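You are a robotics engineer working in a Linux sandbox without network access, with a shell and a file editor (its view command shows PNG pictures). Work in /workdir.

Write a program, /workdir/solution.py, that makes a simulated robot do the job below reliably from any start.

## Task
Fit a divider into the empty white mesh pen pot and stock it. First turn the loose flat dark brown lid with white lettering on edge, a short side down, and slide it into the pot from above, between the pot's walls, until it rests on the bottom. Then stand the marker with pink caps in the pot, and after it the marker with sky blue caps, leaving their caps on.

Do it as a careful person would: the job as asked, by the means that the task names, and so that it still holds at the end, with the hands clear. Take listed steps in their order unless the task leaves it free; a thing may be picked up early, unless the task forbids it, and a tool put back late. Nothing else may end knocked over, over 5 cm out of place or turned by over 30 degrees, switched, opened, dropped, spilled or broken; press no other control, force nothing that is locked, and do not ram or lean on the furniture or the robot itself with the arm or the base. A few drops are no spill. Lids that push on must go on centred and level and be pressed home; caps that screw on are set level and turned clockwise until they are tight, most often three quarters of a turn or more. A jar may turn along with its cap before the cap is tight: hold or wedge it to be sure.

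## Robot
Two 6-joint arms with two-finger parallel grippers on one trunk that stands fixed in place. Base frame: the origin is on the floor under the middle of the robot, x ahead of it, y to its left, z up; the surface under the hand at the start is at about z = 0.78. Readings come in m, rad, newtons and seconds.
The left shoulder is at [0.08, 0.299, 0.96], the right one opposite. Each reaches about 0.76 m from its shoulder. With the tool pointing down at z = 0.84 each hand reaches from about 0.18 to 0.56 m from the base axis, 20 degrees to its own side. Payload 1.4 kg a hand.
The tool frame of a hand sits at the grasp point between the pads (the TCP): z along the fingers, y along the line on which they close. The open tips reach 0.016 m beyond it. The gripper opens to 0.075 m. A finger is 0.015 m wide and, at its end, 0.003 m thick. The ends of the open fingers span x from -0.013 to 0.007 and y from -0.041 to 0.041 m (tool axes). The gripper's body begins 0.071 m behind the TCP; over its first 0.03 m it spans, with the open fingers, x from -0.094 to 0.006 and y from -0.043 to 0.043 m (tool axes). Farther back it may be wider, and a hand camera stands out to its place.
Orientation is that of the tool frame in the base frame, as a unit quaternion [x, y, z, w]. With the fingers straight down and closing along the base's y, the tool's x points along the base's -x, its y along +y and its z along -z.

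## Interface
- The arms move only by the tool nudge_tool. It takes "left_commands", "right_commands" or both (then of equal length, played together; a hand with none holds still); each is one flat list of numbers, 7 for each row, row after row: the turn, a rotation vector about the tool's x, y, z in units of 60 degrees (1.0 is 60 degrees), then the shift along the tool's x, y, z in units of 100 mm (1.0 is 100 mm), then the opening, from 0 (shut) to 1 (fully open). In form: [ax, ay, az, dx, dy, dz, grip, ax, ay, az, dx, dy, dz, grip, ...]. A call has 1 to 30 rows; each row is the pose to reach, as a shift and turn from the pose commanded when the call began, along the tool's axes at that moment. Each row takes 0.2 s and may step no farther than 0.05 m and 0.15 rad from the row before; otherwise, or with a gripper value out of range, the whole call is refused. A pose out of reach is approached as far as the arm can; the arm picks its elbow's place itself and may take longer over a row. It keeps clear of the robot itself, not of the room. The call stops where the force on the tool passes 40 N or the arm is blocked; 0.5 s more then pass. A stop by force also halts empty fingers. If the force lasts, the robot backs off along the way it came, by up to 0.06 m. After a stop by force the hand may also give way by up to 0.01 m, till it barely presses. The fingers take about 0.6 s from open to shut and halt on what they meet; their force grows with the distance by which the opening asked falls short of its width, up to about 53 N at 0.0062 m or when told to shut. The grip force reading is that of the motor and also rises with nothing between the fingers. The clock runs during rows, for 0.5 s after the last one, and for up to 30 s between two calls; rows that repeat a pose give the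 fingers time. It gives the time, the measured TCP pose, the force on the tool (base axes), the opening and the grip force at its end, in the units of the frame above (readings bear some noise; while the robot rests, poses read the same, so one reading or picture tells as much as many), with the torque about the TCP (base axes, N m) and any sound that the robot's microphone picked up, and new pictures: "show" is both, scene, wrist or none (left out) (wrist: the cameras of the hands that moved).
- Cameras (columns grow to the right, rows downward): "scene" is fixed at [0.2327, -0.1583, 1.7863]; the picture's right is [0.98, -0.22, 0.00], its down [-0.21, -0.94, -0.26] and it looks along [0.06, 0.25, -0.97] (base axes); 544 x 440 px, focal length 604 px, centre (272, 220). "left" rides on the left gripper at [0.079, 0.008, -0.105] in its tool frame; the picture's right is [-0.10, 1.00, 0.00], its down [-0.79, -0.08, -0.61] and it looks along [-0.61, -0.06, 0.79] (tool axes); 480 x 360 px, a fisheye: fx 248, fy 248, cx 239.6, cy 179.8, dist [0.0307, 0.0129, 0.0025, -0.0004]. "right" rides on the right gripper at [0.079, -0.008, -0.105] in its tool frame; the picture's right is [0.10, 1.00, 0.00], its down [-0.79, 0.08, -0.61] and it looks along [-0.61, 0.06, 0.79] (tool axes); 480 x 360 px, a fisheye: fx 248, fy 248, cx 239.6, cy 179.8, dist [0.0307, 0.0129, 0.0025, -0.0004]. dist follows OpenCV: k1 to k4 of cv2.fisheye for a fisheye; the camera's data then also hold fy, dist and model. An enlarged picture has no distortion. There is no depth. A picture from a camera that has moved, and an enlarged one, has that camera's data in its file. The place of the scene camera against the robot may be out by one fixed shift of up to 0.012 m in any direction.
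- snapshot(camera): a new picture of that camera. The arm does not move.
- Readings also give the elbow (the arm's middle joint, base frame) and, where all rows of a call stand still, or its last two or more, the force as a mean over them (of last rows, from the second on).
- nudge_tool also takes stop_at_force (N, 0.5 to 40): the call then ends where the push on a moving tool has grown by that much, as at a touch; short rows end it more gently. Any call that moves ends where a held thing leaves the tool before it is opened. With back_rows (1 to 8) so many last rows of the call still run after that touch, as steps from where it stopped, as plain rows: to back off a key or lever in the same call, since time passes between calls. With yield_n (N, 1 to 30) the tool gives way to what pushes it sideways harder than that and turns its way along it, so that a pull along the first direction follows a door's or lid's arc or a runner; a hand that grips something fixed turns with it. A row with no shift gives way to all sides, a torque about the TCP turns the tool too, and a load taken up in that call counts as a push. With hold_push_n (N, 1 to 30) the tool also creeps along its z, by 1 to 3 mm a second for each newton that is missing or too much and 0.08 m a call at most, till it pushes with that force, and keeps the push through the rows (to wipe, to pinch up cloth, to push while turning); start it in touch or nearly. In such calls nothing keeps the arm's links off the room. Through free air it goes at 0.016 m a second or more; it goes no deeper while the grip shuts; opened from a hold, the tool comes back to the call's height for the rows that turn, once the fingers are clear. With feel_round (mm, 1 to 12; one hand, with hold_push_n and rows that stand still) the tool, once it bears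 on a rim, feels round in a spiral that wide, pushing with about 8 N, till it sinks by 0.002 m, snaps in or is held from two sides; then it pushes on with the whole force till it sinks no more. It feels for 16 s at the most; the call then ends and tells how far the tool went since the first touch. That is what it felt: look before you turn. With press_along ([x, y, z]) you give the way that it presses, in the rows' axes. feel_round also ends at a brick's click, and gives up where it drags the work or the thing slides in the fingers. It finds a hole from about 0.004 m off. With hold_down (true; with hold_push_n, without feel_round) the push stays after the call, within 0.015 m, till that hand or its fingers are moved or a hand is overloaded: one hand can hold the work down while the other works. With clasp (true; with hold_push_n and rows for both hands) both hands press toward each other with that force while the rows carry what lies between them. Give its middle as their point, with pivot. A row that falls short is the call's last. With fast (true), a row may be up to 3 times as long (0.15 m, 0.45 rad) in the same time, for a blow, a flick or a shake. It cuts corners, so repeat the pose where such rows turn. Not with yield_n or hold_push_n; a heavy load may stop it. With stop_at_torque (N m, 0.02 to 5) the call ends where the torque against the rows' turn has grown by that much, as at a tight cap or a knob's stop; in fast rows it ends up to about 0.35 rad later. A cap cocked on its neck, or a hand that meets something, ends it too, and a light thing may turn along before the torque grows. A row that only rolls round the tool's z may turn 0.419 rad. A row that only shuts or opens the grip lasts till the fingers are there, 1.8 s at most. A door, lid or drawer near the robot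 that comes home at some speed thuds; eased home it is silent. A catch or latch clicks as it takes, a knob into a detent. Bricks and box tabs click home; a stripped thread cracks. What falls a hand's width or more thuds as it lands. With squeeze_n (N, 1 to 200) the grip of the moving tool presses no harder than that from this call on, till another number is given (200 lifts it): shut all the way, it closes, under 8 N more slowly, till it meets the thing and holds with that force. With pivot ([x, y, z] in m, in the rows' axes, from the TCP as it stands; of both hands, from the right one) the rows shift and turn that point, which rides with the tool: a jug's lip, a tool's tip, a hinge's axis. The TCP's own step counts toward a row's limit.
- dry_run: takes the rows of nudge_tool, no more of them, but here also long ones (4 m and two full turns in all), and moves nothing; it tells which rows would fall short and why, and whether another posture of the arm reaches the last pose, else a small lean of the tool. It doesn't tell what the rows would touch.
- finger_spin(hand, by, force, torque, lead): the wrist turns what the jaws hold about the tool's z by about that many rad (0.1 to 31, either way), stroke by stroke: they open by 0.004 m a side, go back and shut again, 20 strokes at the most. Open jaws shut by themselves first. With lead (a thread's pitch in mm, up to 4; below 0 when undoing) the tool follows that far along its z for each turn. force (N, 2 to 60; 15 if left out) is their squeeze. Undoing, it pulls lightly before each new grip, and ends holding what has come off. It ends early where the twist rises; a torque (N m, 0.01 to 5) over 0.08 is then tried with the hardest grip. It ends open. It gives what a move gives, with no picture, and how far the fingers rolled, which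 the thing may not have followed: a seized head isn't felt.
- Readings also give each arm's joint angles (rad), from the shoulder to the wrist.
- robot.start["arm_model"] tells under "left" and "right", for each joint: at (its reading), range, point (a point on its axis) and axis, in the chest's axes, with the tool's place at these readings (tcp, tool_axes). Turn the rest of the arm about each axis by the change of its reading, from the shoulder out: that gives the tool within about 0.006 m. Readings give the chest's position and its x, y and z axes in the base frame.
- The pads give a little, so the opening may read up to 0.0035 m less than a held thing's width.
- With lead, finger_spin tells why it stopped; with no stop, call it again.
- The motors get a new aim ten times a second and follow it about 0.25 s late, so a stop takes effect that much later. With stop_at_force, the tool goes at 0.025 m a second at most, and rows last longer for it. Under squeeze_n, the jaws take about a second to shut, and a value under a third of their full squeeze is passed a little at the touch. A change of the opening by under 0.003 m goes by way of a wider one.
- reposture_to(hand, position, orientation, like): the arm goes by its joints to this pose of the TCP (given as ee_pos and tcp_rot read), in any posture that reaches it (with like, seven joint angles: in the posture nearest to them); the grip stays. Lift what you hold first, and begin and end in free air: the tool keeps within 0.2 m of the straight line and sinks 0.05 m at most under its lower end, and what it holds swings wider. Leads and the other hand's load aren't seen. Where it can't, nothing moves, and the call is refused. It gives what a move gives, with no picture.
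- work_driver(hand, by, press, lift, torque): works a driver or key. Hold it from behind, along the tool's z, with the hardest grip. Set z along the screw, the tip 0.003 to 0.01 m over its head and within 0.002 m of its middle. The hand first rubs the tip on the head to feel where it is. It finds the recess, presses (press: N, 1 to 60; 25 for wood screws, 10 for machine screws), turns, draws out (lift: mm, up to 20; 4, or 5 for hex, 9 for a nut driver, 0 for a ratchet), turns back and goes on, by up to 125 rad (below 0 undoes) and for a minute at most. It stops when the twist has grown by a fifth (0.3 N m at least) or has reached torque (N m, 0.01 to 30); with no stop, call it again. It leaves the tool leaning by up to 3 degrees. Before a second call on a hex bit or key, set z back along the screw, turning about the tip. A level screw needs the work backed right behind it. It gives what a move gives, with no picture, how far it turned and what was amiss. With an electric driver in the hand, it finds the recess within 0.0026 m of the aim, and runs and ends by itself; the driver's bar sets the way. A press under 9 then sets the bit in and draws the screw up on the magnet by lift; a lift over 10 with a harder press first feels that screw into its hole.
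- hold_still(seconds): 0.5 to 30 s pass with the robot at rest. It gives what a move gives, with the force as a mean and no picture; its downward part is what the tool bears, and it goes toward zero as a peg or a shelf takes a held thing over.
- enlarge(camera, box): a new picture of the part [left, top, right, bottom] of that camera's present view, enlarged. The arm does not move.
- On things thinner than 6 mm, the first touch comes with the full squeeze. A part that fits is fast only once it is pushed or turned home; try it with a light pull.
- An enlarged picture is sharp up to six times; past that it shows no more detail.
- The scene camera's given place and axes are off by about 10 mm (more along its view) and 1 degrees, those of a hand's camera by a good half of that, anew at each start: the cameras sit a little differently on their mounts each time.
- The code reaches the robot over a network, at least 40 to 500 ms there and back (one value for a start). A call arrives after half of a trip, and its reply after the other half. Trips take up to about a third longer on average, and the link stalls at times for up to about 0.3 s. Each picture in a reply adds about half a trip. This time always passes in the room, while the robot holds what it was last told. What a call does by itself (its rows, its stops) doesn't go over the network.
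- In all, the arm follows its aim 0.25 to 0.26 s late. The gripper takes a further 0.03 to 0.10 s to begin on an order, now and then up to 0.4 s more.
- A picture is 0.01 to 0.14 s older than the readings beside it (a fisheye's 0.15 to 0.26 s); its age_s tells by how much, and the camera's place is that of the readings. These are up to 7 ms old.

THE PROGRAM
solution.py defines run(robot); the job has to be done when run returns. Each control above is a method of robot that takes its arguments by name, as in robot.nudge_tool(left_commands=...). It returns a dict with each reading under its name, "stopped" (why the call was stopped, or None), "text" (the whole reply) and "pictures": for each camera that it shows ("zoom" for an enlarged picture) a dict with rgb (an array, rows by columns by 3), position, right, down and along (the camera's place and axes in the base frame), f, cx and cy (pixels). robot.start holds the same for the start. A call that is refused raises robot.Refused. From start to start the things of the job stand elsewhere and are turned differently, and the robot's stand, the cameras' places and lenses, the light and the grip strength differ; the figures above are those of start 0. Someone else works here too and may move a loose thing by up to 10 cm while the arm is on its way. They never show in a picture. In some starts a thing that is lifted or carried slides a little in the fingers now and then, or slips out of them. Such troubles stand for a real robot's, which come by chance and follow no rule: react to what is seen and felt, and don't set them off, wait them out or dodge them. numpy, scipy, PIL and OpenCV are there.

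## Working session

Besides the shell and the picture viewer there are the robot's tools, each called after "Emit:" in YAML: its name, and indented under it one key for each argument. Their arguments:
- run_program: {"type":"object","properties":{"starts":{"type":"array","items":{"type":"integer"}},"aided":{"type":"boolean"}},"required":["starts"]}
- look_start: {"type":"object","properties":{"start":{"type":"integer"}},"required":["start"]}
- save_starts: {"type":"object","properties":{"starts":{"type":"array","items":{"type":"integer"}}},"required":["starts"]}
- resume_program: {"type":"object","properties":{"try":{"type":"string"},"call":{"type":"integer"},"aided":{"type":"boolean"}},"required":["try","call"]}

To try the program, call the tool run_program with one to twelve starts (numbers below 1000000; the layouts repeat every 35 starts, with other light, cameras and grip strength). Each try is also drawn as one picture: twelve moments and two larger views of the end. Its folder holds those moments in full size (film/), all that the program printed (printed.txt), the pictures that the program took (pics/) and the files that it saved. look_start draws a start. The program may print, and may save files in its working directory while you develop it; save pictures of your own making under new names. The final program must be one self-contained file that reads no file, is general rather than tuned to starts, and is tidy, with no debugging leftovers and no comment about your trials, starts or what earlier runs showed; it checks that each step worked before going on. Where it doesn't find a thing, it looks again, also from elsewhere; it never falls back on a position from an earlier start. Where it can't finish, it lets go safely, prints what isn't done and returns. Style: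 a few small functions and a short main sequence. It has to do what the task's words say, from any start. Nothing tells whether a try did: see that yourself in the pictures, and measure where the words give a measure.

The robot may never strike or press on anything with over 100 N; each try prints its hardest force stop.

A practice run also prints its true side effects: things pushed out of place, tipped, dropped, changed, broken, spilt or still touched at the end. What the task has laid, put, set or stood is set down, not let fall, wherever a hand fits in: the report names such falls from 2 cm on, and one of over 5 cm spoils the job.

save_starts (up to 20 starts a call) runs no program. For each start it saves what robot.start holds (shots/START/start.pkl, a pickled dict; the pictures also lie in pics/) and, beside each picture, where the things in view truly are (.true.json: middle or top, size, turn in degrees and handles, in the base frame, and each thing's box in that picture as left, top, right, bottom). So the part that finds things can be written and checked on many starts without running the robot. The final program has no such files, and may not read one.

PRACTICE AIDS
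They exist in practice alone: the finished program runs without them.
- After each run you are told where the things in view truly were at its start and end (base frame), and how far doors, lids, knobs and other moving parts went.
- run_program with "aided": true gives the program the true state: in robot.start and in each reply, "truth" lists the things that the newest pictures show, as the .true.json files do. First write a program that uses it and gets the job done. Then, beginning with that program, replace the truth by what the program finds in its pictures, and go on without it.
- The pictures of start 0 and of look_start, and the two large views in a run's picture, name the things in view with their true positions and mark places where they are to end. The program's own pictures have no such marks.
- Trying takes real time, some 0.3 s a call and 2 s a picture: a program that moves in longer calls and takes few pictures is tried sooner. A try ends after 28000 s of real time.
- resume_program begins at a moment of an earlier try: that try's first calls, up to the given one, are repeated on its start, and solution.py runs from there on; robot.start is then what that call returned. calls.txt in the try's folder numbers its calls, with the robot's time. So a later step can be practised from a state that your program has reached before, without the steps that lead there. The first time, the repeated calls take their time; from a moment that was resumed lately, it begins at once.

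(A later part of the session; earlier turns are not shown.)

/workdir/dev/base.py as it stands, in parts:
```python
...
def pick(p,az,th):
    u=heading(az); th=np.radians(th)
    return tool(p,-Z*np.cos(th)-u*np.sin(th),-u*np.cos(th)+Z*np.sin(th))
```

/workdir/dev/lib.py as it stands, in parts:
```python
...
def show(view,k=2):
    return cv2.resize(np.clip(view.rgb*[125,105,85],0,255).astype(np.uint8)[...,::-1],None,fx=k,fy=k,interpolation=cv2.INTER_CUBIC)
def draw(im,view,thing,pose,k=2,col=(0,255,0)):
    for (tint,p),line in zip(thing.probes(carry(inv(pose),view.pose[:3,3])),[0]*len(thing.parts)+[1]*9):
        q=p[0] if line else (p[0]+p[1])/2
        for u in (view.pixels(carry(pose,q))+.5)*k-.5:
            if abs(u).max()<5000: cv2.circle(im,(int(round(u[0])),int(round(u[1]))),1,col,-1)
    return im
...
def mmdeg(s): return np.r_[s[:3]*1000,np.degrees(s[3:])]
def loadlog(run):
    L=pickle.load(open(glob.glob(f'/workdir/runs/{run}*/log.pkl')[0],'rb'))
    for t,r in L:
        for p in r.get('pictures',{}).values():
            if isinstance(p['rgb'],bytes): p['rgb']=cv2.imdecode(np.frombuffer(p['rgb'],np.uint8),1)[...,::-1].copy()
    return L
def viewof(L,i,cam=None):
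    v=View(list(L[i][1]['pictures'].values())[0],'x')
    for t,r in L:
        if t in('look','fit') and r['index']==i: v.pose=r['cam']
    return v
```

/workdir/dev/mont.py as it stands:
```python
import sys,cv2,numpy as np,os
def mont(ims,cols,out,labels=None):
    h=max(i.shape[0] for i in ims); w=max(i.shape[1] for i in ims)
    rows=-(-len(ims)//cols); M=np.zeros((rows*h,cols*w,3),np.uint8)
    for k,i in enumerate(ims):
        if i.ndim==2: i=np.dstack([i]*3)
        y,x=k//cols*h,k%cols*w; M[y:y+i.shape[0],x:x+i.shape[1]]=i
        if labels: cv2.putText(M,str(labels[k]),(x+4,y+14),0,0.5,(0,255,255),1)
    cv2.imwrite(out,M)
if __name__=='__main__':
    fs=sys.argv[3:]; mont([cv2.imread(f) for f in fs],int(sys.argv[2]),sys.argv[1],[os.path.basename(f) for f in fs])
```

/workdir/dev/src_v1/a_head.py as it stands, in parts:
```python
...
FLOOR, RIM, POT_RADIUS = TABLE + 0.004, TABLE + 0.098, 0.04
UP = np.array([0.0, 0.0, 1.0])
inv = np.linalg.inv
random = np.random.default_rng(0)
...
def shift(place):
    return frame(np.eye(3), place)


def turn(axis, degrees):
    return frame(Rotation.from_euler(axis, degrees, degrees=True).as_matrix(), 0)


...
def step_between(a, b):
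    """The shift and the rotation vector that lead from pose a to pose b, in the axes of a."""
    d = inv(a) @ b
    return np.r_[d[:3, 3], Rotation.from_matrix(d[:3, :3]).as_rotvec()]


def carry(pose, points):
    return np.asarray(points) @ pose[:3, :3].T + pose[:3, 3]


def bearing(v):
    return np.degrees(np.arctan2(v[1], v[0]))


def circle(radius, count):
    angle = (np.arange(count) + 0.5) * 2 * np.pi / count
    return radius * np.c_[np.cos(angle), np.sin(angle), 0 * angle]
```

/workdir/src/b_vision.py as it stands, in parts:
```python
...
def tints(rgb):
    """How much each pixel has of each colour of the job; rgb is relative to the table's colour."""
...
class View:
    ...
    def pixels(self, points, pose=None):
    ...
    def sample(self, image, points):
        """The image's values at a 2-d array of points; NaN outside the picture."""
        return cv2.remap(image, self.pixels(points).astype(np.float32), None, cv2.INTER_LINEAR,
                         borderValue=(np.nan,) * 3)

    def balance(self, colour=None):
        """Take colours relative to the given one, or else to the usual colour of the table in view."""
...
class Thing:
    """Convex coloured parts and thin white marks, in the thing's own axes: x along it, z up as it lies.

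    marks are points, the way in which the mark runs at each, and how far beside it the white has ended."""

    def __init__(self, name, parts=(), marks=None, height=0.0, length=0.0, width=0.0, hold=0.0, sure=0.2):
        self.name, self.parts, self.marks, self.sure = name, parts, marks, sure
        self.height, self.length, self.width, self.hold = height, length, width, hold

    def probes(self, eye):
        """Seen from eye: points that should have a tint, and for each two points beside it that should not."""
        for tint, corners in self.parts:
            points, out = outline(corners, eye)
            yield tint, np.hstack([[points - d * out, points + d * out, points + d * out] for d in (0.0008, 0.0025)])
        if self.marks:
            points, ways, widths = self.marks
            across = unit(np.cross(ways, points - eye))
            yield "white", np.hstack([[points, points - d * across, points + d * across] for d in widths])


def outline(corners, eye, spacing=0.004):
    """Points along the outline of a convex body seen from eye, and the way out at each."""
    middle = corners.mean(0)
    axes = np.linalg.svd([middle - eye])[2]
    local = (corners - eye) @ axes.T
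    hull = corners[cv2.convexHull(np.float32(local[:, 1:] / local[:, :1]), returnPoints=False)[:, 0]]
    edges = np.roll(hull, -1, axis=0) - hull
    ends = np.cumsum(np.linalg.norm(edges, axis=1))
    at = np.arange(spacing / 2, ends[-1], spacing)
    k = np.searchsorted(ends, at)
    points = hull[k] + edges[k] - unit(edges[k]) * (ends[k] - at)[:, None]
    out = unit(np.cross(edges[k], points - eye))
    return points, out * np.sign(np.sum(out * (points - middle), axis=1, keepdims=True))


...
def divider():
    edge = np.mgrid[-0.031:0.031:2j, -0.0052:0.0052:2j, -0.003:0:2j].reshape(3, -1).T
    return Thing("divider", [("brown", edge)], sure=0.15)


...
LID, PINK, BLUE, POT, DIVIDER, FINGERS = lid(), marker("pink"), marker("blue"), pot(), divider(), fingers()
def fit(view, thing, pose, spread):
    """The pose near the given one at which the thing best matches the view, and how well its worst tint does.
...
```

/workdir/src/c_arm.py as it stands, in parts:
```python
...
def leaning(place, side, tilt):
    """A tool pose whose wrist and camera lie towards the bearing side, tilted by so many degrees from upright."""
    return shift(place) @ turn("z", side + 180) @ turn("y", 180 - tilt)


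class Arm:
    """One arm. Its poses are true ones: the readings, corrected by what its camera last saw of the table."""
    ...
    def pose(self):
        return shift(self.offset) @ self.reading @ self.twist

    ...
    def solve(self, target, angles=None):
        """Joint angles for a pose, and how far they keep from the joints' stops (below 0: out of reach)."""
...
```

View /workdir/runs/011_start12/film.png

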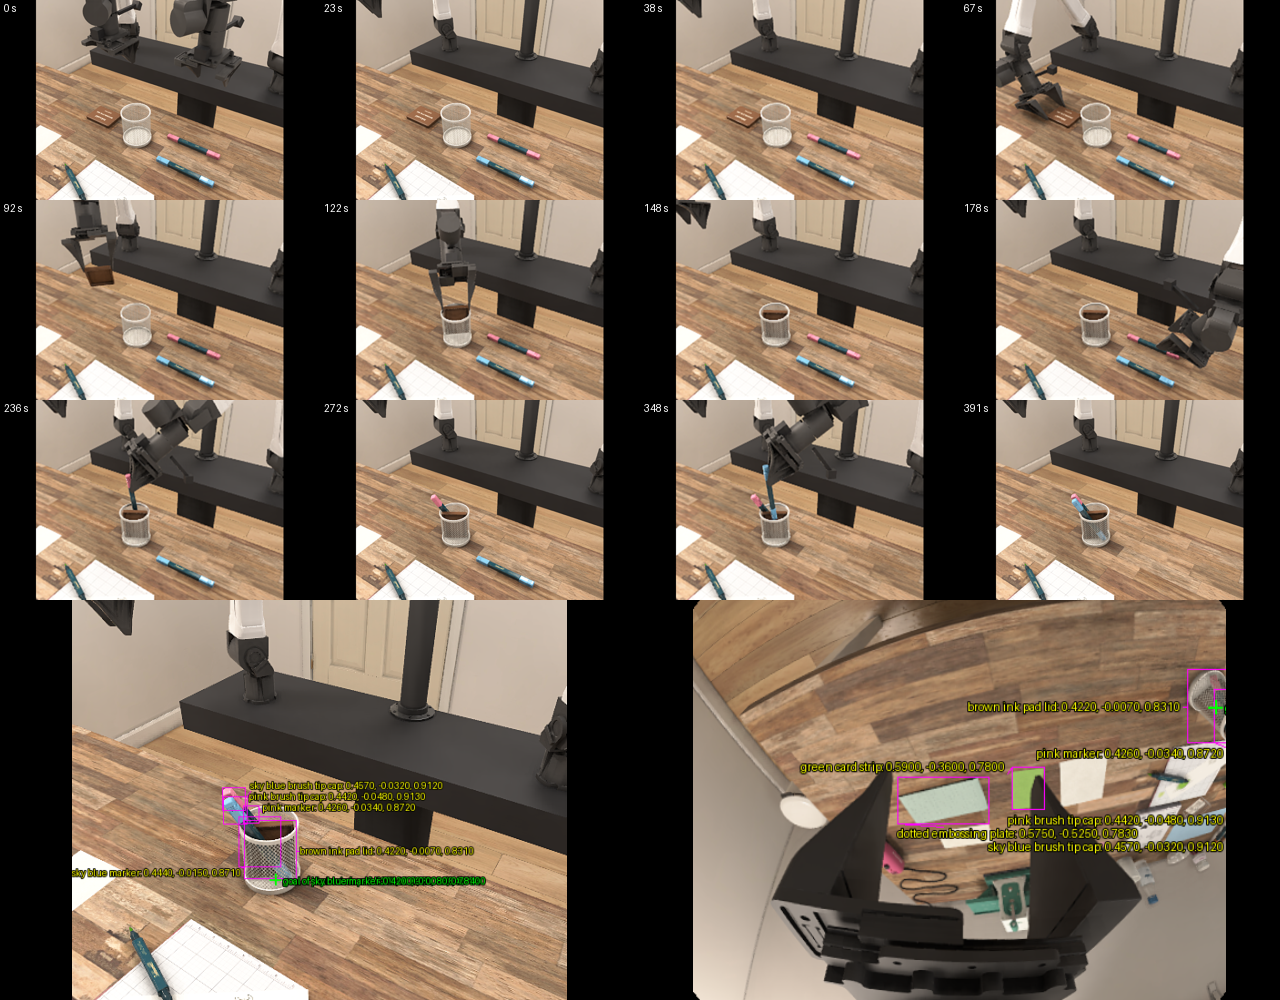

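View /tmp/m.png

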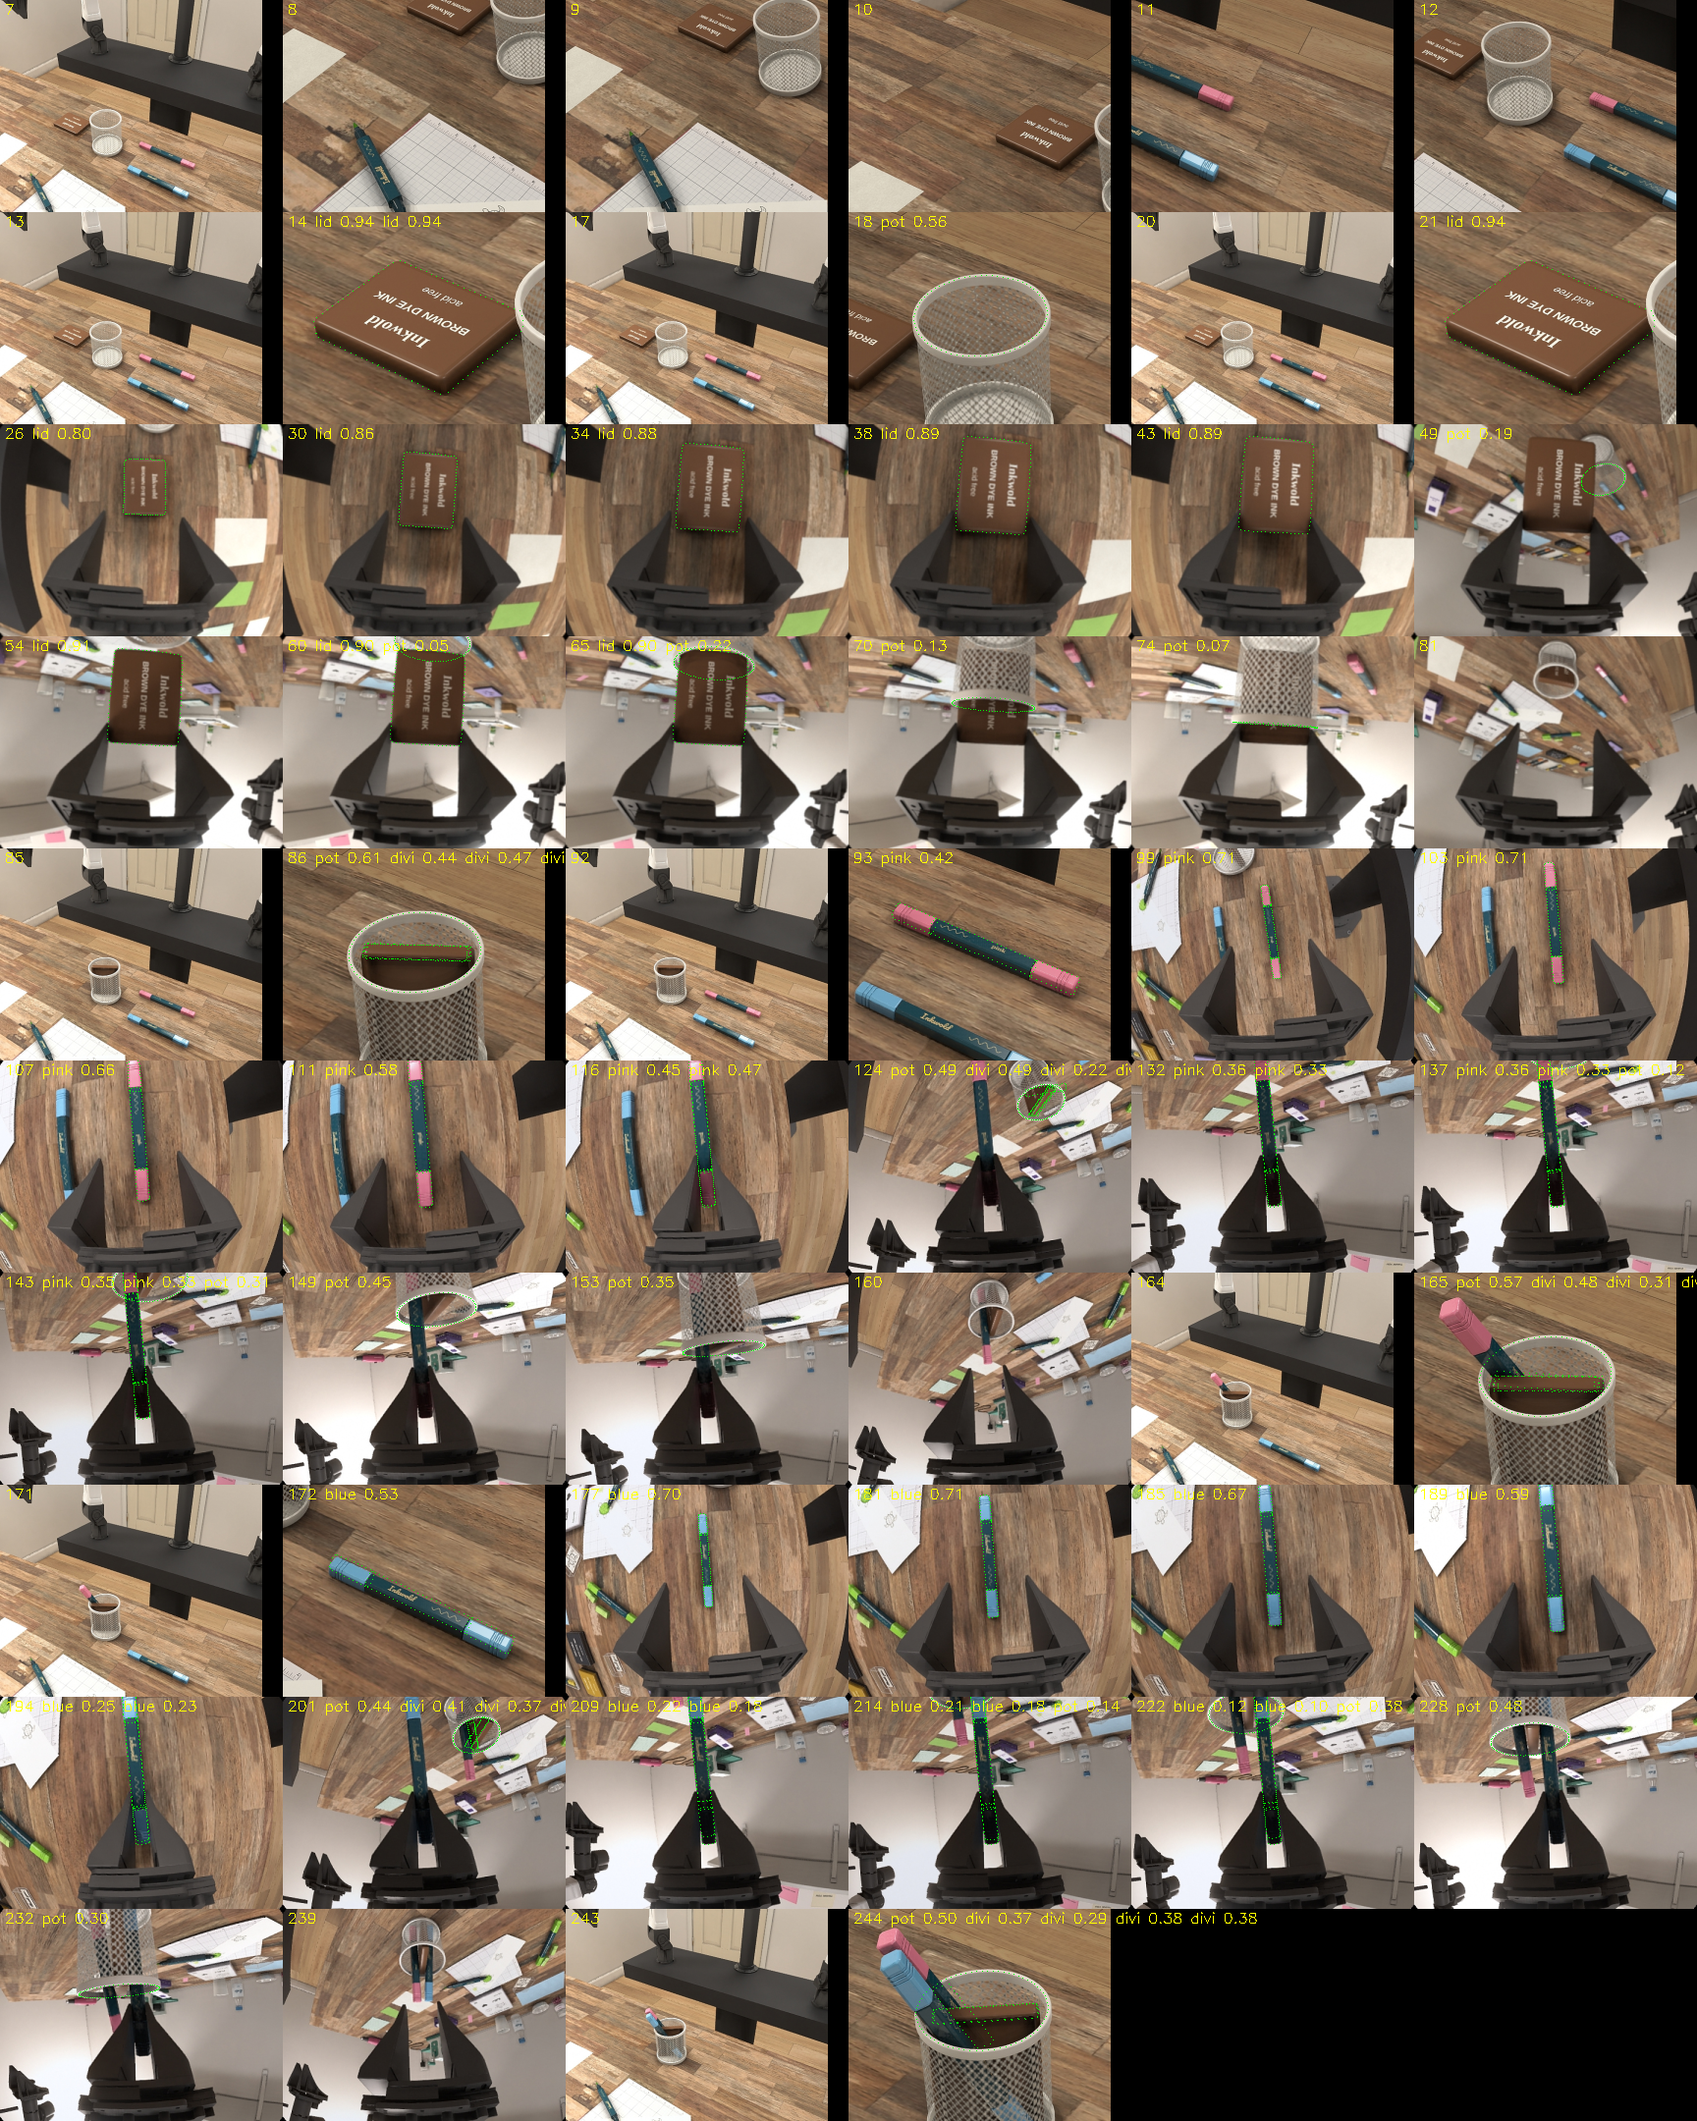

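```bash
cd /workdir && cat > dev/moved.py <<'EOF'
# things that moved while resting on the table and not held (aided runs)
import pickle,glob,sys,numpy as np
for d in sorted(sum([glob.glob(f'/workdir/runs/{a}*') for a in sys.argv[1:]],[])):
    try: L=pickle.load(open(d+'/log.pkl','rb'))
    except Exception: continue
    last={};out=[]
    for i,(t,r) in enumerate(L):
        if t in('fit','look'): continue
        names=[x['name'] for x in r.get('truth',[])]
        for x in r.get('truth',[]):
            if 'centre' not in x or 'cap' in x['name'] or x['name']=='pencil' or names.count(x['name'])>1: continue
            c=np.array(x['centre']); n=x['name']
            if n in last and np.linalg.norm(c-last[n][0])>0.012 and abs(c[2]-last[n][0][2])<0.003 and (c[2]<0.79 or n=='pen pot') and n in ('brown ink pad lid','pink marker','sky blue marker','pen pot'):
                out.append(f'#{i} {n} {np.round((c-last[n][0])*1000)[:2]} yaw {last[n][1]}->{x["yaw"]}')
            last[n]=(c,x.get('yaw'))
    print(d[14:],out[:4])
EOF
python dev/moved.py 009 010 011; python dev/slides.py 011_start3 011_start4 011_start5 011_start6 011_start7 011_start8 011_start10 011_start11 011_start12 2>&1 | cut -c1-260
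```

```text
009_start0 []
009_start1 []
009_start2 []
010_start1 []
010_start2 []
011_start10 []
011_start11 []
011_start12 []
011_start3 []
011_start4 []
011_start5 []
011_start6 []
011_start7 []
011_start8 []
011_start9 []
start3 lid: #44(up0)[-2 -2 -0 -0]
start3 pink: #115(up0)[16 2 2 -0]
start3 blue: #196(up0)[18 -2 2 -0] #218(up83)[15 -3 -0 -0]
start4 lid: #43(up0)[0 -1 -0 1] #50(up63)[-1 1 -3 5] #55(up89)[-0 1 -6 -6] #60(up82)[-1 1 -6 8]
start5 lid: #45(up0)[1 -1 -0 -0]
start5 pink: #117(up0)[14 2 1 -0] #125(up56)[14 -2 1 0]
start5 blue: #198(up0)[13 -1 0 -0] #218(up84)[15 -5 0 0]
start6 lid: #44(up0)[0 1 1 -0]
start6 lid: #90(up0)[-1 1 0 1]
start6 pink: #166(up0)[15 0 1 -0] #182(up85)[21 -3 -9 0] #193(up83)[16 -0 -3 1]
start6 blue: #244(up0)[16 1 1 -0] #259(up83)[14 -4 -5 -0] #264(up85)[20 -2 -6 -2] #282(up83)[17 0 -2 0]
start7 lid: #46(up0)[1 1 -0 -0] #57(up88)[-5 -2 -4 -1] #61(up85)[-5 -1 -3 4]
start7 pink: #119(up0)[12 2 1 -0] #135(up83)[13 2 -4 4]
start7 blue: #199(up0)[13 0 1 -0]
start8 lid: #48(up0)[-1 -2 0 1] #60(up89)[1 -1 -4 -2] #66(up85)[-1 -1 -4 5]
start8 pink: #123(up0)[16 -4 2 -0] #131(up57)[15 0 0 2] #140(up83)[16 -0 -3 2]
start8 blue: #204(up0)[18 -4 3 -0] #211(up56)[17 1 -0 5] #224(up84)[17 2 -4 3] #259(up58)[11  2 -10  4] #280(up89)[11 1 -8 -3]
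start10 lid: #48(up0)[1 1 0 -0]
start10 pink: #127(up0)[14 1 1 -0] #144(up83)[15 -2 -3 -0]
start10 blue: #210(up0)[15 1 1 -0] #218(up57)[19 -2 -1 -1] #226(up84)[15 -5 -1 -2]
start11 lid: #46(up0)[0 -2 -0 -0]
start11 pink: #118(up0)[11 0 -0 -0] #155(up85)[15 -2 -3 0]
start11 blue: #208(up0)[11 -1 0 -0] #215(up56)[17 -1 -1 -0] #223(up84)[12 -5 -4 -1] #228(up83)[15 -1 -2 0]
start12 lid: #43(up0)[-0 1 0 -0]
start12 pink: #116(up0)[13 0 1 -0]
start12 blue: #194(up0)[15 2 0 -0]
```

```bash
cd /workdir && cat > dev/pick.py <<'EOF'
# pick.py cols scale RUN:idx ...
exec(open('/workdir/dev/lib.py').read())
cols=int(sys.argv[1]); k=float(sys.argv[2]); TH={t.name:t for t in globals().values() if isinstance(t,Thing)}
ims=[];lab=[];C={}
for a in sys.argv[3:]:
    run,ii=a.split(':'); L=C.setdefault(run,loadlog(run+'/../'+run) if 0 else None) or loadlog(run); C[run]=L
    for i in map(int,ii.split(',')):
        v=viewof(L,i); kk=k*360/v.rgb.shape[0]; im=cv2.resize(v.rgb.astype(np.uint8)[...,::-1],None,fx=kk,fy=kk,interpolation=cv2.INTER_AREA); txt=run[4:]+'#'+str(i)
        for t2,f in L:
            if t2=='fit' and f['index']==i and f['thing'] in TH:
                v.pose=f['cam']; th=TH[f['thing']]; txt+=f" {f['thing'][:4]} {f['score']:.2f}"
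                for tint,p in th.probes(carry(inv(f['pose']),v.pose[:3,3])):
                    if tint=='white' and th is LID: continue
                    for u in (v.pixels(carry(f['pose'],p[0] if tint=='white' else (p[0]+p[1])/2))+.5)*kk:
                        if 0<=u[0]<im.shape[1] and 0<=u[1]<im.shape[0]: im[int(u[1]),int(u[0])]=(0,255,0)
        ims.append(im); lab.append(txt)
mont(ims,cols,'/tmp/m.png',lab)
EOF
sed -i "s#glob.glob(f'/workdir/runs/{run}\*/log.pkl')\[0\]#sorted(glob.glob(f'/workdir/runs/{run}*/log.pkl'),key=len)[0]#" dev/lib.py
for r in 3 4 5 6 7 8 9 10 11 12; do echo -n "$r: "; grep -A6 "== put_in" runs/011_start$r/dbg.txt | grep -E "look|fit pot" | sed -E 's/.*look (#[0-9]+).*/\1/; s/.*fit pot ([0-9.]+).*/\1/' | tr '\n' ' '; echo; done
python dev/pick.py 3 1 011_start9:175 011_start4:50 011_start12:49
```

```text
3: #50 0.22 #55 #123 0.39 #203 0.37 
4: #50 0.17 #55 
5: #51 0.23 #56 #125 0.49 #205 0.44 
6: #53 #97 0.21 #102 #174 0.45 #251 0.43 
7: #52 0.29 #57 #127 0.45 #206 0.40 
8: #55 0.16 #60 #131 0.41 #211 0.37 #259 0.38 #307 0.38 
9: #133 #175 0.13 0.44 #185 0.18 #190 #226 0.16 #231 #304 0.41 
10: #55 0.22 #60 #135 0.42 #218 0.42 
11: #53 0.26 #58 #126 0.43 #215 0.38 
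12: #49 0.19 #54 #124 0.49 #201 0.44 
```

View /tmp/m.png

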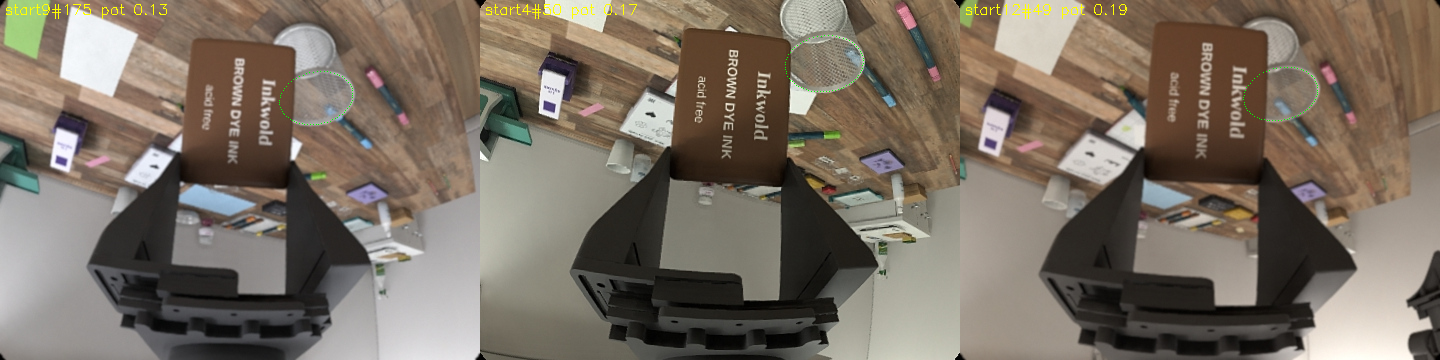

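```bash
cd /workdir && cat > /tmp/mv.py <<'EOF'
import pickle,glob,sys,numpy as np,collections
for d in sorted(glob.glob('/workdir/runs/01*')):
    L=pickle.load(open(d+'/log.pkl','rb'))
    seen=collections.defaultdict(set); dup=set()
    for i,(t,r) in enumerate(L):
        if t in('fit','look'): continue
        names=[x['name'] for x in r.get('truth',[])]
        for x in r.get('truth',[]):
            if 'centre' in x:
                seen[x['name']].add(tuple(np.round(x['centre'],2)))
    s0={x['name'] for x in L[0][1].get('truth',[])}
    print(d[14:],{n:len(v) for n,v in seen.items() if len(v)>1 and not any(k in n for k in('pink','sky blue','brown ink pad lid'))}, [n in s0 for n in ('brown ink pad lid','pink marker','sky blue marker','pen pot')])
EOF
python /tmp/mv.py | cut -c1-220; sed -n 1,12p runs/011_start12/calls.txt | cut -c1-150; cat runs/011_start9/printed.txt
```

```text
010_start1 {'pencil': 2} [True, True, True, True]
010_start2 {'pencil': 2} [True, True, True, True]
011_start10 {'pen pot': 2, 'pencil': 2} [True, True, True, True]
011_start11 {'pencil': 2} [True, True, True, True]
011_start12 {'pen pot': 2, 'pencil': 2} [True, True, True, True]
011_start3 {'pencil': 2} [True, True, True, True]
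011_start4 {'pencil': 2} [True, True, True, True]
011_start5 {'pencil': 2} [True, True, True, True]
011_start6 {'pencil': 2} [True, True, True, True]
011_start7 {'pencil': 2} [True, True, True, True]
011_start8 {'pen pot': 2, 'pencil': 2} [True, True, True, True]
011_start9 {'pencil': 2} [True, True, True, True]
1 7.4 s nudge_tool
2 10.0 s nudge_tool
3 16.8 s nudge_tool
4 19.2 s nudge_tool
5 19.4 s snapshot
6 19.9 s enlarge
7 20.3 s enlarge
8 20.7 s enlarge
9 21.1 s enlarge
10 21.6 s enlarge
11 23.2 s snapshot
12 28.8 s enlarge
the right arm was stopped: stopped in row 6 (right hand): the held thing left the tool; the commanded pose is now the measured one
the right arm was stopped: stopped in row 3 (right hand): the force on the tool passed its limit at 40 N (the readings are from after the stop); the commanded pose is now the measured one
the right arm was stopped: stopped in row 9 (right hand): the held thing left the tool; the commanded pose is now the measured one
the pot is not where it was
the lid did not go into the pot
missing: ['pink marker', 'blue marker']
```

```bash
cd /workdir && grep -n '!!' runs/01*/dbg.txt | cut -c1-200; sed 's/ \+/ /g' runs/011_start8/dbg.txt | grep -n -B9 -A12 '!!' | grep -v "fit divider\|TRUE p\|TRUE brown" | cut -c1-170 | tail -32
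```

```text
runs/011_start6/dbg.txt:29:   !! 31 stopped in row 8 (right hand): the held thing left the tool; the commanded pose is now the measured one []
runs/011_start8/dbg.txt:249:   !! 177 stopped in row 5 (left hand): the held thing left the tool; the commanded pose is now the measured one []
runs/011_start9/dbg.txt:24:   !! 30 stopped in row 6 (right hand): the held thing left the tool; the commanded pose is now the measured one []
runs/011_start9/dbg.txt:49:   !! 53 stopped in row 3 (right hand): the force on the tool passed its limit at 40 N (the readings are from after the stop); the commanded pose is now the measured one []
runs/011_start9/dbg.txt:83:   !! 83 stopped in row 9 (right hand): the held thing left the tool; the commanded pose is now the measured one []
240- TRUE sky blue marker [0.412, 0.02, 1.035] yaw -128.0 tilt 10 [0.975, 1.094]
241- fit blue marker 0.22 moved [-7.6 -0.2 -7.8 0. -3.5 0.3] at [ 385.4 12.8 1016.2]
242- fit blue marker 0.16 moved [-0. -0.3 0. 0. -0. 0.1] at [ 379.8 16.9 1024.7]
243- move left t=518.0 calls 1 left [-0.3 0.9 -0.2] [-0.1 0.5 -0.1] F [-0.5, 0.9, 0.4]
244- look #320 call 176 left True corr [ 0.1 -1.3 0.1] [ 0.1 -0. 0. ] tcp [ 374.4 21. 1011.2] gap 0.0125
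245- TRUE sky blue marker [0.413, 0.019, 0.979] yaw -128.0 tilt 10 [0.919, 1.038]
246- fit blue marker 0.21 moved [ -9.8 0.3 -10.5 -0. -5.1 0.6] at [388.5 9.9 958. ]
247- fit blue marker 0.14 moved [ 0. -0. 0. -0. 0. 0.] at [380.8 15.4 968.9]
248- fit pot 0.06 moved [-0.1 0. -0.1 0. 0. 0. ] at [395.1 43.1 877.9]
249: !! 177 stopped in row 5 (left hand): the held thing left the tool; the commanded pose is now the measured one []
250- move left t=524.1 calls 1 left [-0.7 0.7 1. ] [-0.1 -0.2 -0.1] F [1.1, -1.7, -0.2]
251-== TROUBLE in put_in the left arm was stopped: stopped in row 5 (left hand): the held thing left the tool; the commanded pose is now the measured one
252-== inspect call 179
253- look #330 call 182 left True corr [-1.2 0.7 3.6] [ 0.6 -0.2 -0.6] tcp [ 351.3 81.6 1025.6] gap 0.0002
256- TRUE sky blue marker [0.434, -0.029, 0.787] yaw 68.0 tilt 90 [0.78, 0.793]
258- fit pot 0.54 moved [-0.5 -0.7 0. 0. 0. 1.6] at [397.5 43.3 878. ]
259- caps pink marker 395 [ 27.9 -34. 34.6]
260- caps blue marker 0 
```

```bash
cd /workdir && cat > /tmp/pf.py <<'EOF'
exec(open('/workdir/dev/lib.py').read())
np.set_printoptions(precision=0,suppress=True,linewidth=200)
for n in range(3,13):
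    L=pickle.load(open(f'runs/011_start{n}/log.pkl','rb'))
    looks={r['index']:r for t,r in L if t=='look'}
    out='';ref=None;T=None
    for t,r in L:
        if t not in('fit','look'):
            for x in r.get('truth',[]):
                if x['name']=='pen pot' and 'centre' in x: T=np.array(x['centre'][:2])
        if t=='fit' and r['thing']=='pot' and r['score']>0.12:
            e=r['pose'][:2,3]-T
            if ref is None: ref=e; continue
            k=looks.get(r['index']); src='S' if k is None else k['hand'][0].upper() if k['true'][2,2]<-0.8 else k['hand'][0]
            if src!='S': out+=f" {src}{(e-ref)[0]*1000:.0f},{(e-ref)[1]*1000:.0f}"
    print(n,out[:170])
EOF
python /tmp/pf.py
cat > /tmp/reach.py <<'EOF'
exec(open('/workdir/dev/lib.py').read())
L=loadlog('011_start12')
class R: start=L[0][1]
A=[Arm(R,'right'),Arm(R,'left')]
print(A[0].range.T.round(2)*100)
a=A[0]
for back,up,tilt in((0.04,0.13,28),(0.08,0.1,30),(0.12,0.1,30),(0.12,0.1,40),(0.12,0.06,30),(0.15,0.08,40),(0.15,0.08,25)):
    o=''
    for d in (0.28,0.34,0.4,0.46,0.52,0.58,0.64,0.7):
        p=a.points[0]+d*np.array([0.8,0.6,0]); p[2]=RIM; side=bearing(a.points[0]-p)
        o+=f'{a.solve(leaning(p+up*UP+back*turn("z",side)[:3,0],side,tilt))[1]:6.2f}'
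    print(back,up,tilt,o)
for h in (0.0,0.13,0.19):
    o=''
    for d in (0.28,0.34,0.4,0.46,0.52,0.58,0.64,0.7):
        p=a.points[0]+d*np.array([0.8,0.6,0]); p[2]=RIM; side=bearing(a.points[0]-p)
        o+=f'{a.solve(leaning(p+(h+.01)*UP,side,60))[1]:6.2f}'
    print('insert',h,o)
EOF
python /tmp/reach.py
```

```text
3  R1,-1 r-1,-4 r1,-2 L-1,-0 l0,-1 l-0,-1 l-0,-0 L-1,-0 l-0,-0 l-0,-1 l-0,-1
4  R0,0 r-1,-1 r-1,-1 r-1,-0
5  R2,0 r1,0 r2,-1 L2,0 l3,1 l2,1 l1,2 l1,2 L2,0 l2,1 l1,2 l1,1
6  R-1,-1 r-2,-1 r-1,-1 L-2,2 l-1,2 l-1,1 l-1,1 L-2,2 l-2,3 l-1,1 l-2,1
7  R-1,1 r-2,-0 r-2,-1 L-1,1 l-0,1 l-1,2 l-1,1 L-1,1 l-0,1 l-1,2 l-1,2
8  R-1,-2 r-2,-2 r-1,-2 L-3,-1 l-2,0 l-2,-1 l-2,-1 l-1,-2 L-3,-1 L-2,0 L-3,0
9  R-0,-1 R-0,-1 r-1,-2 R-0,0 r0,1 r-2,-1 r-2,-2 L-1,-0 l0,-0 l0,-0 l-1,1 l-0,-0
10  R0,-0 r-1,-0 r-1,-2 L-2,2 l-2,3 l-2,3 l-1,4 l-0,2 L-2,2 l-2,3 l-2,3 l-2,3 l-2,4
11  R-0,1 r-1,1 r-0,1 L0,1 l-2,1 l-2,3 l-2,3 L-2,1 l-3,1 l-3,4 l-3,4
12  R-0,0 r-1,-0 r-1,-0 L-0,1 l0,1 l-1,2 l-0,1 L-0,1 l1,-0 l0,1 l-0,2 l0,1
[[-255. -151.    6. -151.    6. -203.]
 [ 299.  203.  302.  151.  308.  203.]]
0.04 0.13 28   0.51  0.58  0.60  0.55  0.43 -9.00 -9.00 -9.00
0.08 0.1 30   0.57  0.69  0.75  0.76  0.71  0.58 -9.00 -9.00
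0.12 0.1 30   0.45  0.62  0.72  0.76  0.75  0.67  0.52 -9.00
0.12 0.1 40   0.53  0.62  0.74  0.90  1.01  0.97  0.88  0.68
0.12 0.06 30   0.50  0.61  0.76  0.92  0.90  0.83  0.69 -9.00
0.15 0.08 40   0.35  0.51  0.60  0.74  0.94  1.07  1.01  0.88
0.15 0.08 25   0.38  0.56  0.68  0.73  0.72  0.66  0.52 -9.00
insert 0.0   0.08  0.27  0.49  0.73  1.01  1.26  1.18  0.66
insert 0.13   0.56  0.67  0.84  1.05  1.30  1.29  0.88 -9.00
insert 0.19   0.82  0.92  1.07  1.17  1.14  1.05  0.34 -9.00
```

```bash
cd /workdir && cp -r src dev/src_v2 && python - <<'EOF'
import re
p='src/b_vision.py'; s=open(p).read()
s=s.replace('''    marks are points, the way in which the mark runs at each, and how far beside it the white has ended."""

    def __init__(self, name, parts=(), marks=None, height=0.0, length=0.0, width=0.0, hold=0.0, sure=0.2):
        self.name, self.parts, self.marks, self.sure = name, parts, marks, sure
''','''    marks are points, the way in which the mark runs at each, and how far beside it the white has ended.
    The thing's outline shows above the height `shown`; a fit that scores over `sure` is believed."""

    def __init__(self, name, parts=(), marks=None, height=0.0, length=0.0, width=0.0, hold=0.0, shown=-1, sure=0.2):
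        self.name, self.parts, self.marks, self.shown, self.sure = name, parts, marks, shown, sure
''')
s=s.replace('''            points, out = outline(corners, eye)
''','''            points, out = outline(corners, eye, self.shown)
''')
s=s.replace('def outline(corners, eye, spacing=0.004):','def outline(corners, eye, shown, spacing=0.004):')
s=s.replace('''    return points, out * np.sign(np.sum(out * (points - middle), axis=1, keepdims=True))
''','''    out *= np.sign(np.sum(out * (points - middle), axis=1, keepdims=True))
    return points[points[:, 2] > shown], out[points[:, 2] > shown]
''')
s=s.replace('''    edge = np.mgrid[-0.031:0.031:2j, -0.0052:0.0052:2j, -0.003:0:2j].reshape(3, -1).T
    return Thing("divider", [("brown", edge)], sure=0.15)
''','''    slab = np.mgrid[-0.0325:0.0325:2j, -0.0052:0.0052:2j, -0.093:-0.001:2j].reshape(3, -1).T
    return Thing("divider", [("brown", slab)], shown=-0.012, sure=0.15)
''')
open(p,'w').write(s)
EOF
cat > dev/divtest.py <<'EOF'
exec(open('/workdir/dev/lib.py').read())
def find_divider(view, pot):
    edge = max((fit(view, DIVIDER, pot @ turn("z", yaw), (1, 6, 0, 0, 0, 12)) for yaw in range(0, 180, 30)), key=lambda found: found[1])[0]
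    return fit(view, DIVIDER, edge, (1, 1, 0, 0, 0, 3))
from multiprocessing import Pool
def one(run):
    L=loadlog(run); out=run[4:]; ims=[];lab=[]
    looks={r['index']:r for t,r in L if t=='look'}
    done=set()
    for t,r in L:
        if t=='fit' and r['thing']=='pot' and r['score']>0.25 and r['index'] not in done:
            i=r['index']; done.add(i); k=looks.get(i)
            if k and k['true'][2,2]>-0.8: continue
            v=viewof(L,i)
            if k or L[i-1][0]!='snapshot' and L[i-2][0]!='snapshot': v.balance()
            else:
                j=max(j for j in range(i) if L[j][0]=='snapshot'); w=viewof(L,j); w.pose=v.pose@inv(v.given)@w.given; w.balance()
                pts=(r['pose'][:3,3]+0.06*random.uniform(-.7,.7,(2000,3))*[1,1,0])[None]
                v.balance(np.nanmedian((v.sample(v.rgb,pts)+1)/(w.sample(w.rgb,pts)+.01),axis=(0,1)))
            T={x['name']:x for j in range(i+1) if L[j][0] not in('fit','look') for x in L[j][1].get('truth',[]) if 'centre' in x}
            l,p=T['brown ink pad lid'],T['pen pot']
            e,sc=find_divider(v,r['pose']); src='S' if not k else 'W'
            if abs(l['centre'][2]-0.831)>0.005: out+=f' [{src} empty {sc:.2f}]'; continue
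            top=np.array(l['centre'][:2])+0.047*abs(np.sin(np.radians(l['tilt']-90)))*np.array([np.cos(np.radians(l['yaw'])),np.sin(np.radians(l['yaw']))])-p['centre'][:2]
            n=e[:2,1]*np.sign(e[0,1]); off=(e-r['pose'])[:2,3]@n
            out+=f' {src}{sc:.2f}({bearing(n):.0f},{off*1000:.0f}/{top@n*1000:.0f})'
            im=draw(show(v,1),v,DIVIDER,e,1); c=v.pixels(r['pose'][:3,3]); h=int(np.ptp(v.pixels(r['pose'][:3,3]+circle(.055,16)),axis=0).max()/2)
            ims.append(cv2.resize(cv2.getRectSubPix(im,(2*h,2*h),tuple(map(float,c))),(150,150),interpolation=cv2.INTER_AREA)); lab.append(f'{run[9:]}#{i}')
    return out,ims,lab
if __name__=='__main__':
    R=Pool(8).map(one,sys.argv[1:])
    for r in R: print(r[0])
    mont(sum([r[1] for r in R],[])[:48],12,'/tmp/m.png',sum([r[2] for r in R],[])[:48])
EOF
nproc; time python dev/divtest.py $(for n in 3 4 5 6 7 8 9 10 11 12; do echo 011_start$n; done) 010_start1 010_start2 2>&1 | tail -14 | cut -c1-330
```

```text
2
start3 [S empty 0.00] S0.68(33,-5/-7) W0.59(34,-6/-7) S0.74(33,-2/-3) W0.58(34,-3/-3) S0.59(34,2/0)
start4 [S empty 0.00]
start5 [S empty 0.00] S0.58(34,-1/-1) W0.59(35,-2/-1) S0.54(34,-2/-3) W0.59(35,-3/-3) S0.52(34,-0/-1)
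start6 [S empty 0.00] [S empty 0.00] S0.61(37,2/1) W0.60(38,0/1) S0.64(38,2/1) W0.60(38,-0/1) S0.44(38,3/2)
start7 [S empty 0.00] [W empty 0.16] S0.68(43,-0/1) W0.63(44,-0/1) S0.66(43,-0/1) W0.53(44,-0/1) S0.62(43,-7/-6)
start8 [S empty 0.00] S0.68(40,-5/-5) W0.53(40,-6/-5) S0.68(39,-5/-8) W0.54(41,-6/-8) S0.65(42,-6/-6) W0.53(43,-7/-6) S0.64(42,-6/-7) W0.52(43,-7/-7) S0.67(38,-6/-6) S0.66(38,-6/-6) S0.65(38,-6/-6)
start9 [S empty 0.00] [S empty 0.00] [S empty 0.00] [S empty 0.00] [S empty 0.00] [S empty 0.00] S0.61(33,1/1) W0.63(34,1/1) S0.49(33,2/2)
start10 [S empty 0.00] S0.60(42,2/1) W0.66(43,-0/1) S0.60(42,1/1) W0.65(43,-1/1) S0.48(42,-2/4)
start11 [S empty 0.00] [W empty 0.61] S0.58(47,-6/-1) W0.66(47,-1/-1) S0.50(46,-6/0) W0.53(47,0/0) S0.49(44,-8/-1)
start12 [S empty 0.02] S0.81(30,-1/-0) W0.65(29,-1/-0) S0.79(31,7/8) W0.22(65,-4/6) S0.53(39,2/2)
start1 [S empty 0.00] [W empty 0.17] S0.69(31,1/1) W0.58(31,-1/1) S0.65(29,-2/-3) W0.51(31,-3/-2) S0.56(30,2/1)
start2 [S empty 0.00] S0.64(38,0/0) W0.56(39,-1/0) S0.69(37,0/0) W0.52(38,-1/0) S0.56(38,3/3)
real	0m25.743s
user	0m44.091s
sys	0m4.518s
```

View /tmp/m.png

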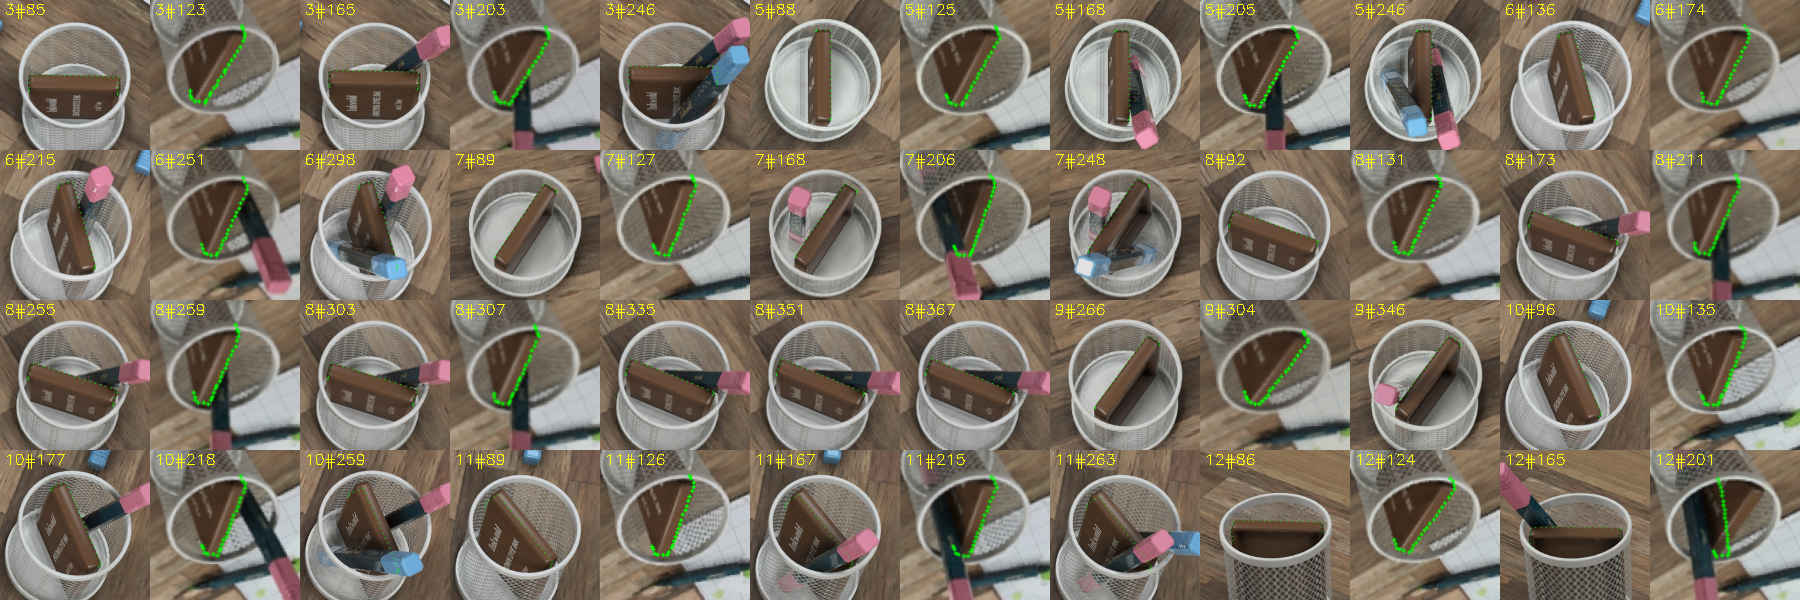

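```bash
cd /workdir && cat > /tmp/t.py <<'EOF'
exec(open('/workdir/dev/lib.py').read())
ims=[]
for run,i in(('011_start12',201),('011_start11',89)):
    L=loadlog(run); v=viewof(L,i); r=[r for t,r in L if t=='fit' and r['index']==i and r['thing']=='pot'][0]
    if i==201: v.balance()
    else:
        j=max(j for j in range(i) if L[j][0]=='snapshot'); w=viewof(L,j); w.pose=v.pose@inv(v.given)@w.given; w.balance()
        pts=(r['pose'][:3,3]+0.06*random.uniform(-.7,.7,(2000,3))*[1,1,0])[None]
        v.balance(np.nanmedian((v.sample(v.rgb,pts)+1)/(w.sample(w.rgb,pts)+.01),axis=(0,1)))
    c=v.pixels(r['pose'][:3,3]); h=int(np.ptp(v.pixels(r['pose'][:3,3]+circle(.055,16)),axis=0).max()/2)
    for im in (show(v,1),cv2.cvtColor(np.uint8(v.tints['brown']*255),cv2.COLOR_GRAY2BGR)):
        ims.append(cv2.resize(cv2.getRectSubPix(im,(2*h,2*h),tuple(map(float,c))),(300,300),interpolation=cv2.INTER_CUBIC))
    if i==201:
        for y in(25,31,37):
            e,s=fit(v,DIVIDER,r['pose']@turn('z',y+90)@shift([0,-.007,0]),(1,2,0,0,0,3)); print(s,mmdeg(step_between(r['pose'],e)))
mont(ims,4,'/tmp/m.png',['']*4)
EOF
python /tmp/t.py
```

```text
0.49824876 [  5.5   2.5   0.    0.    0.  119.5]
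0.49950176 [  5.6   2.5   0.    0.    0.  119.6]
0.49816418 [  5.6   2.5   0.    0.    0.  119.8]
```

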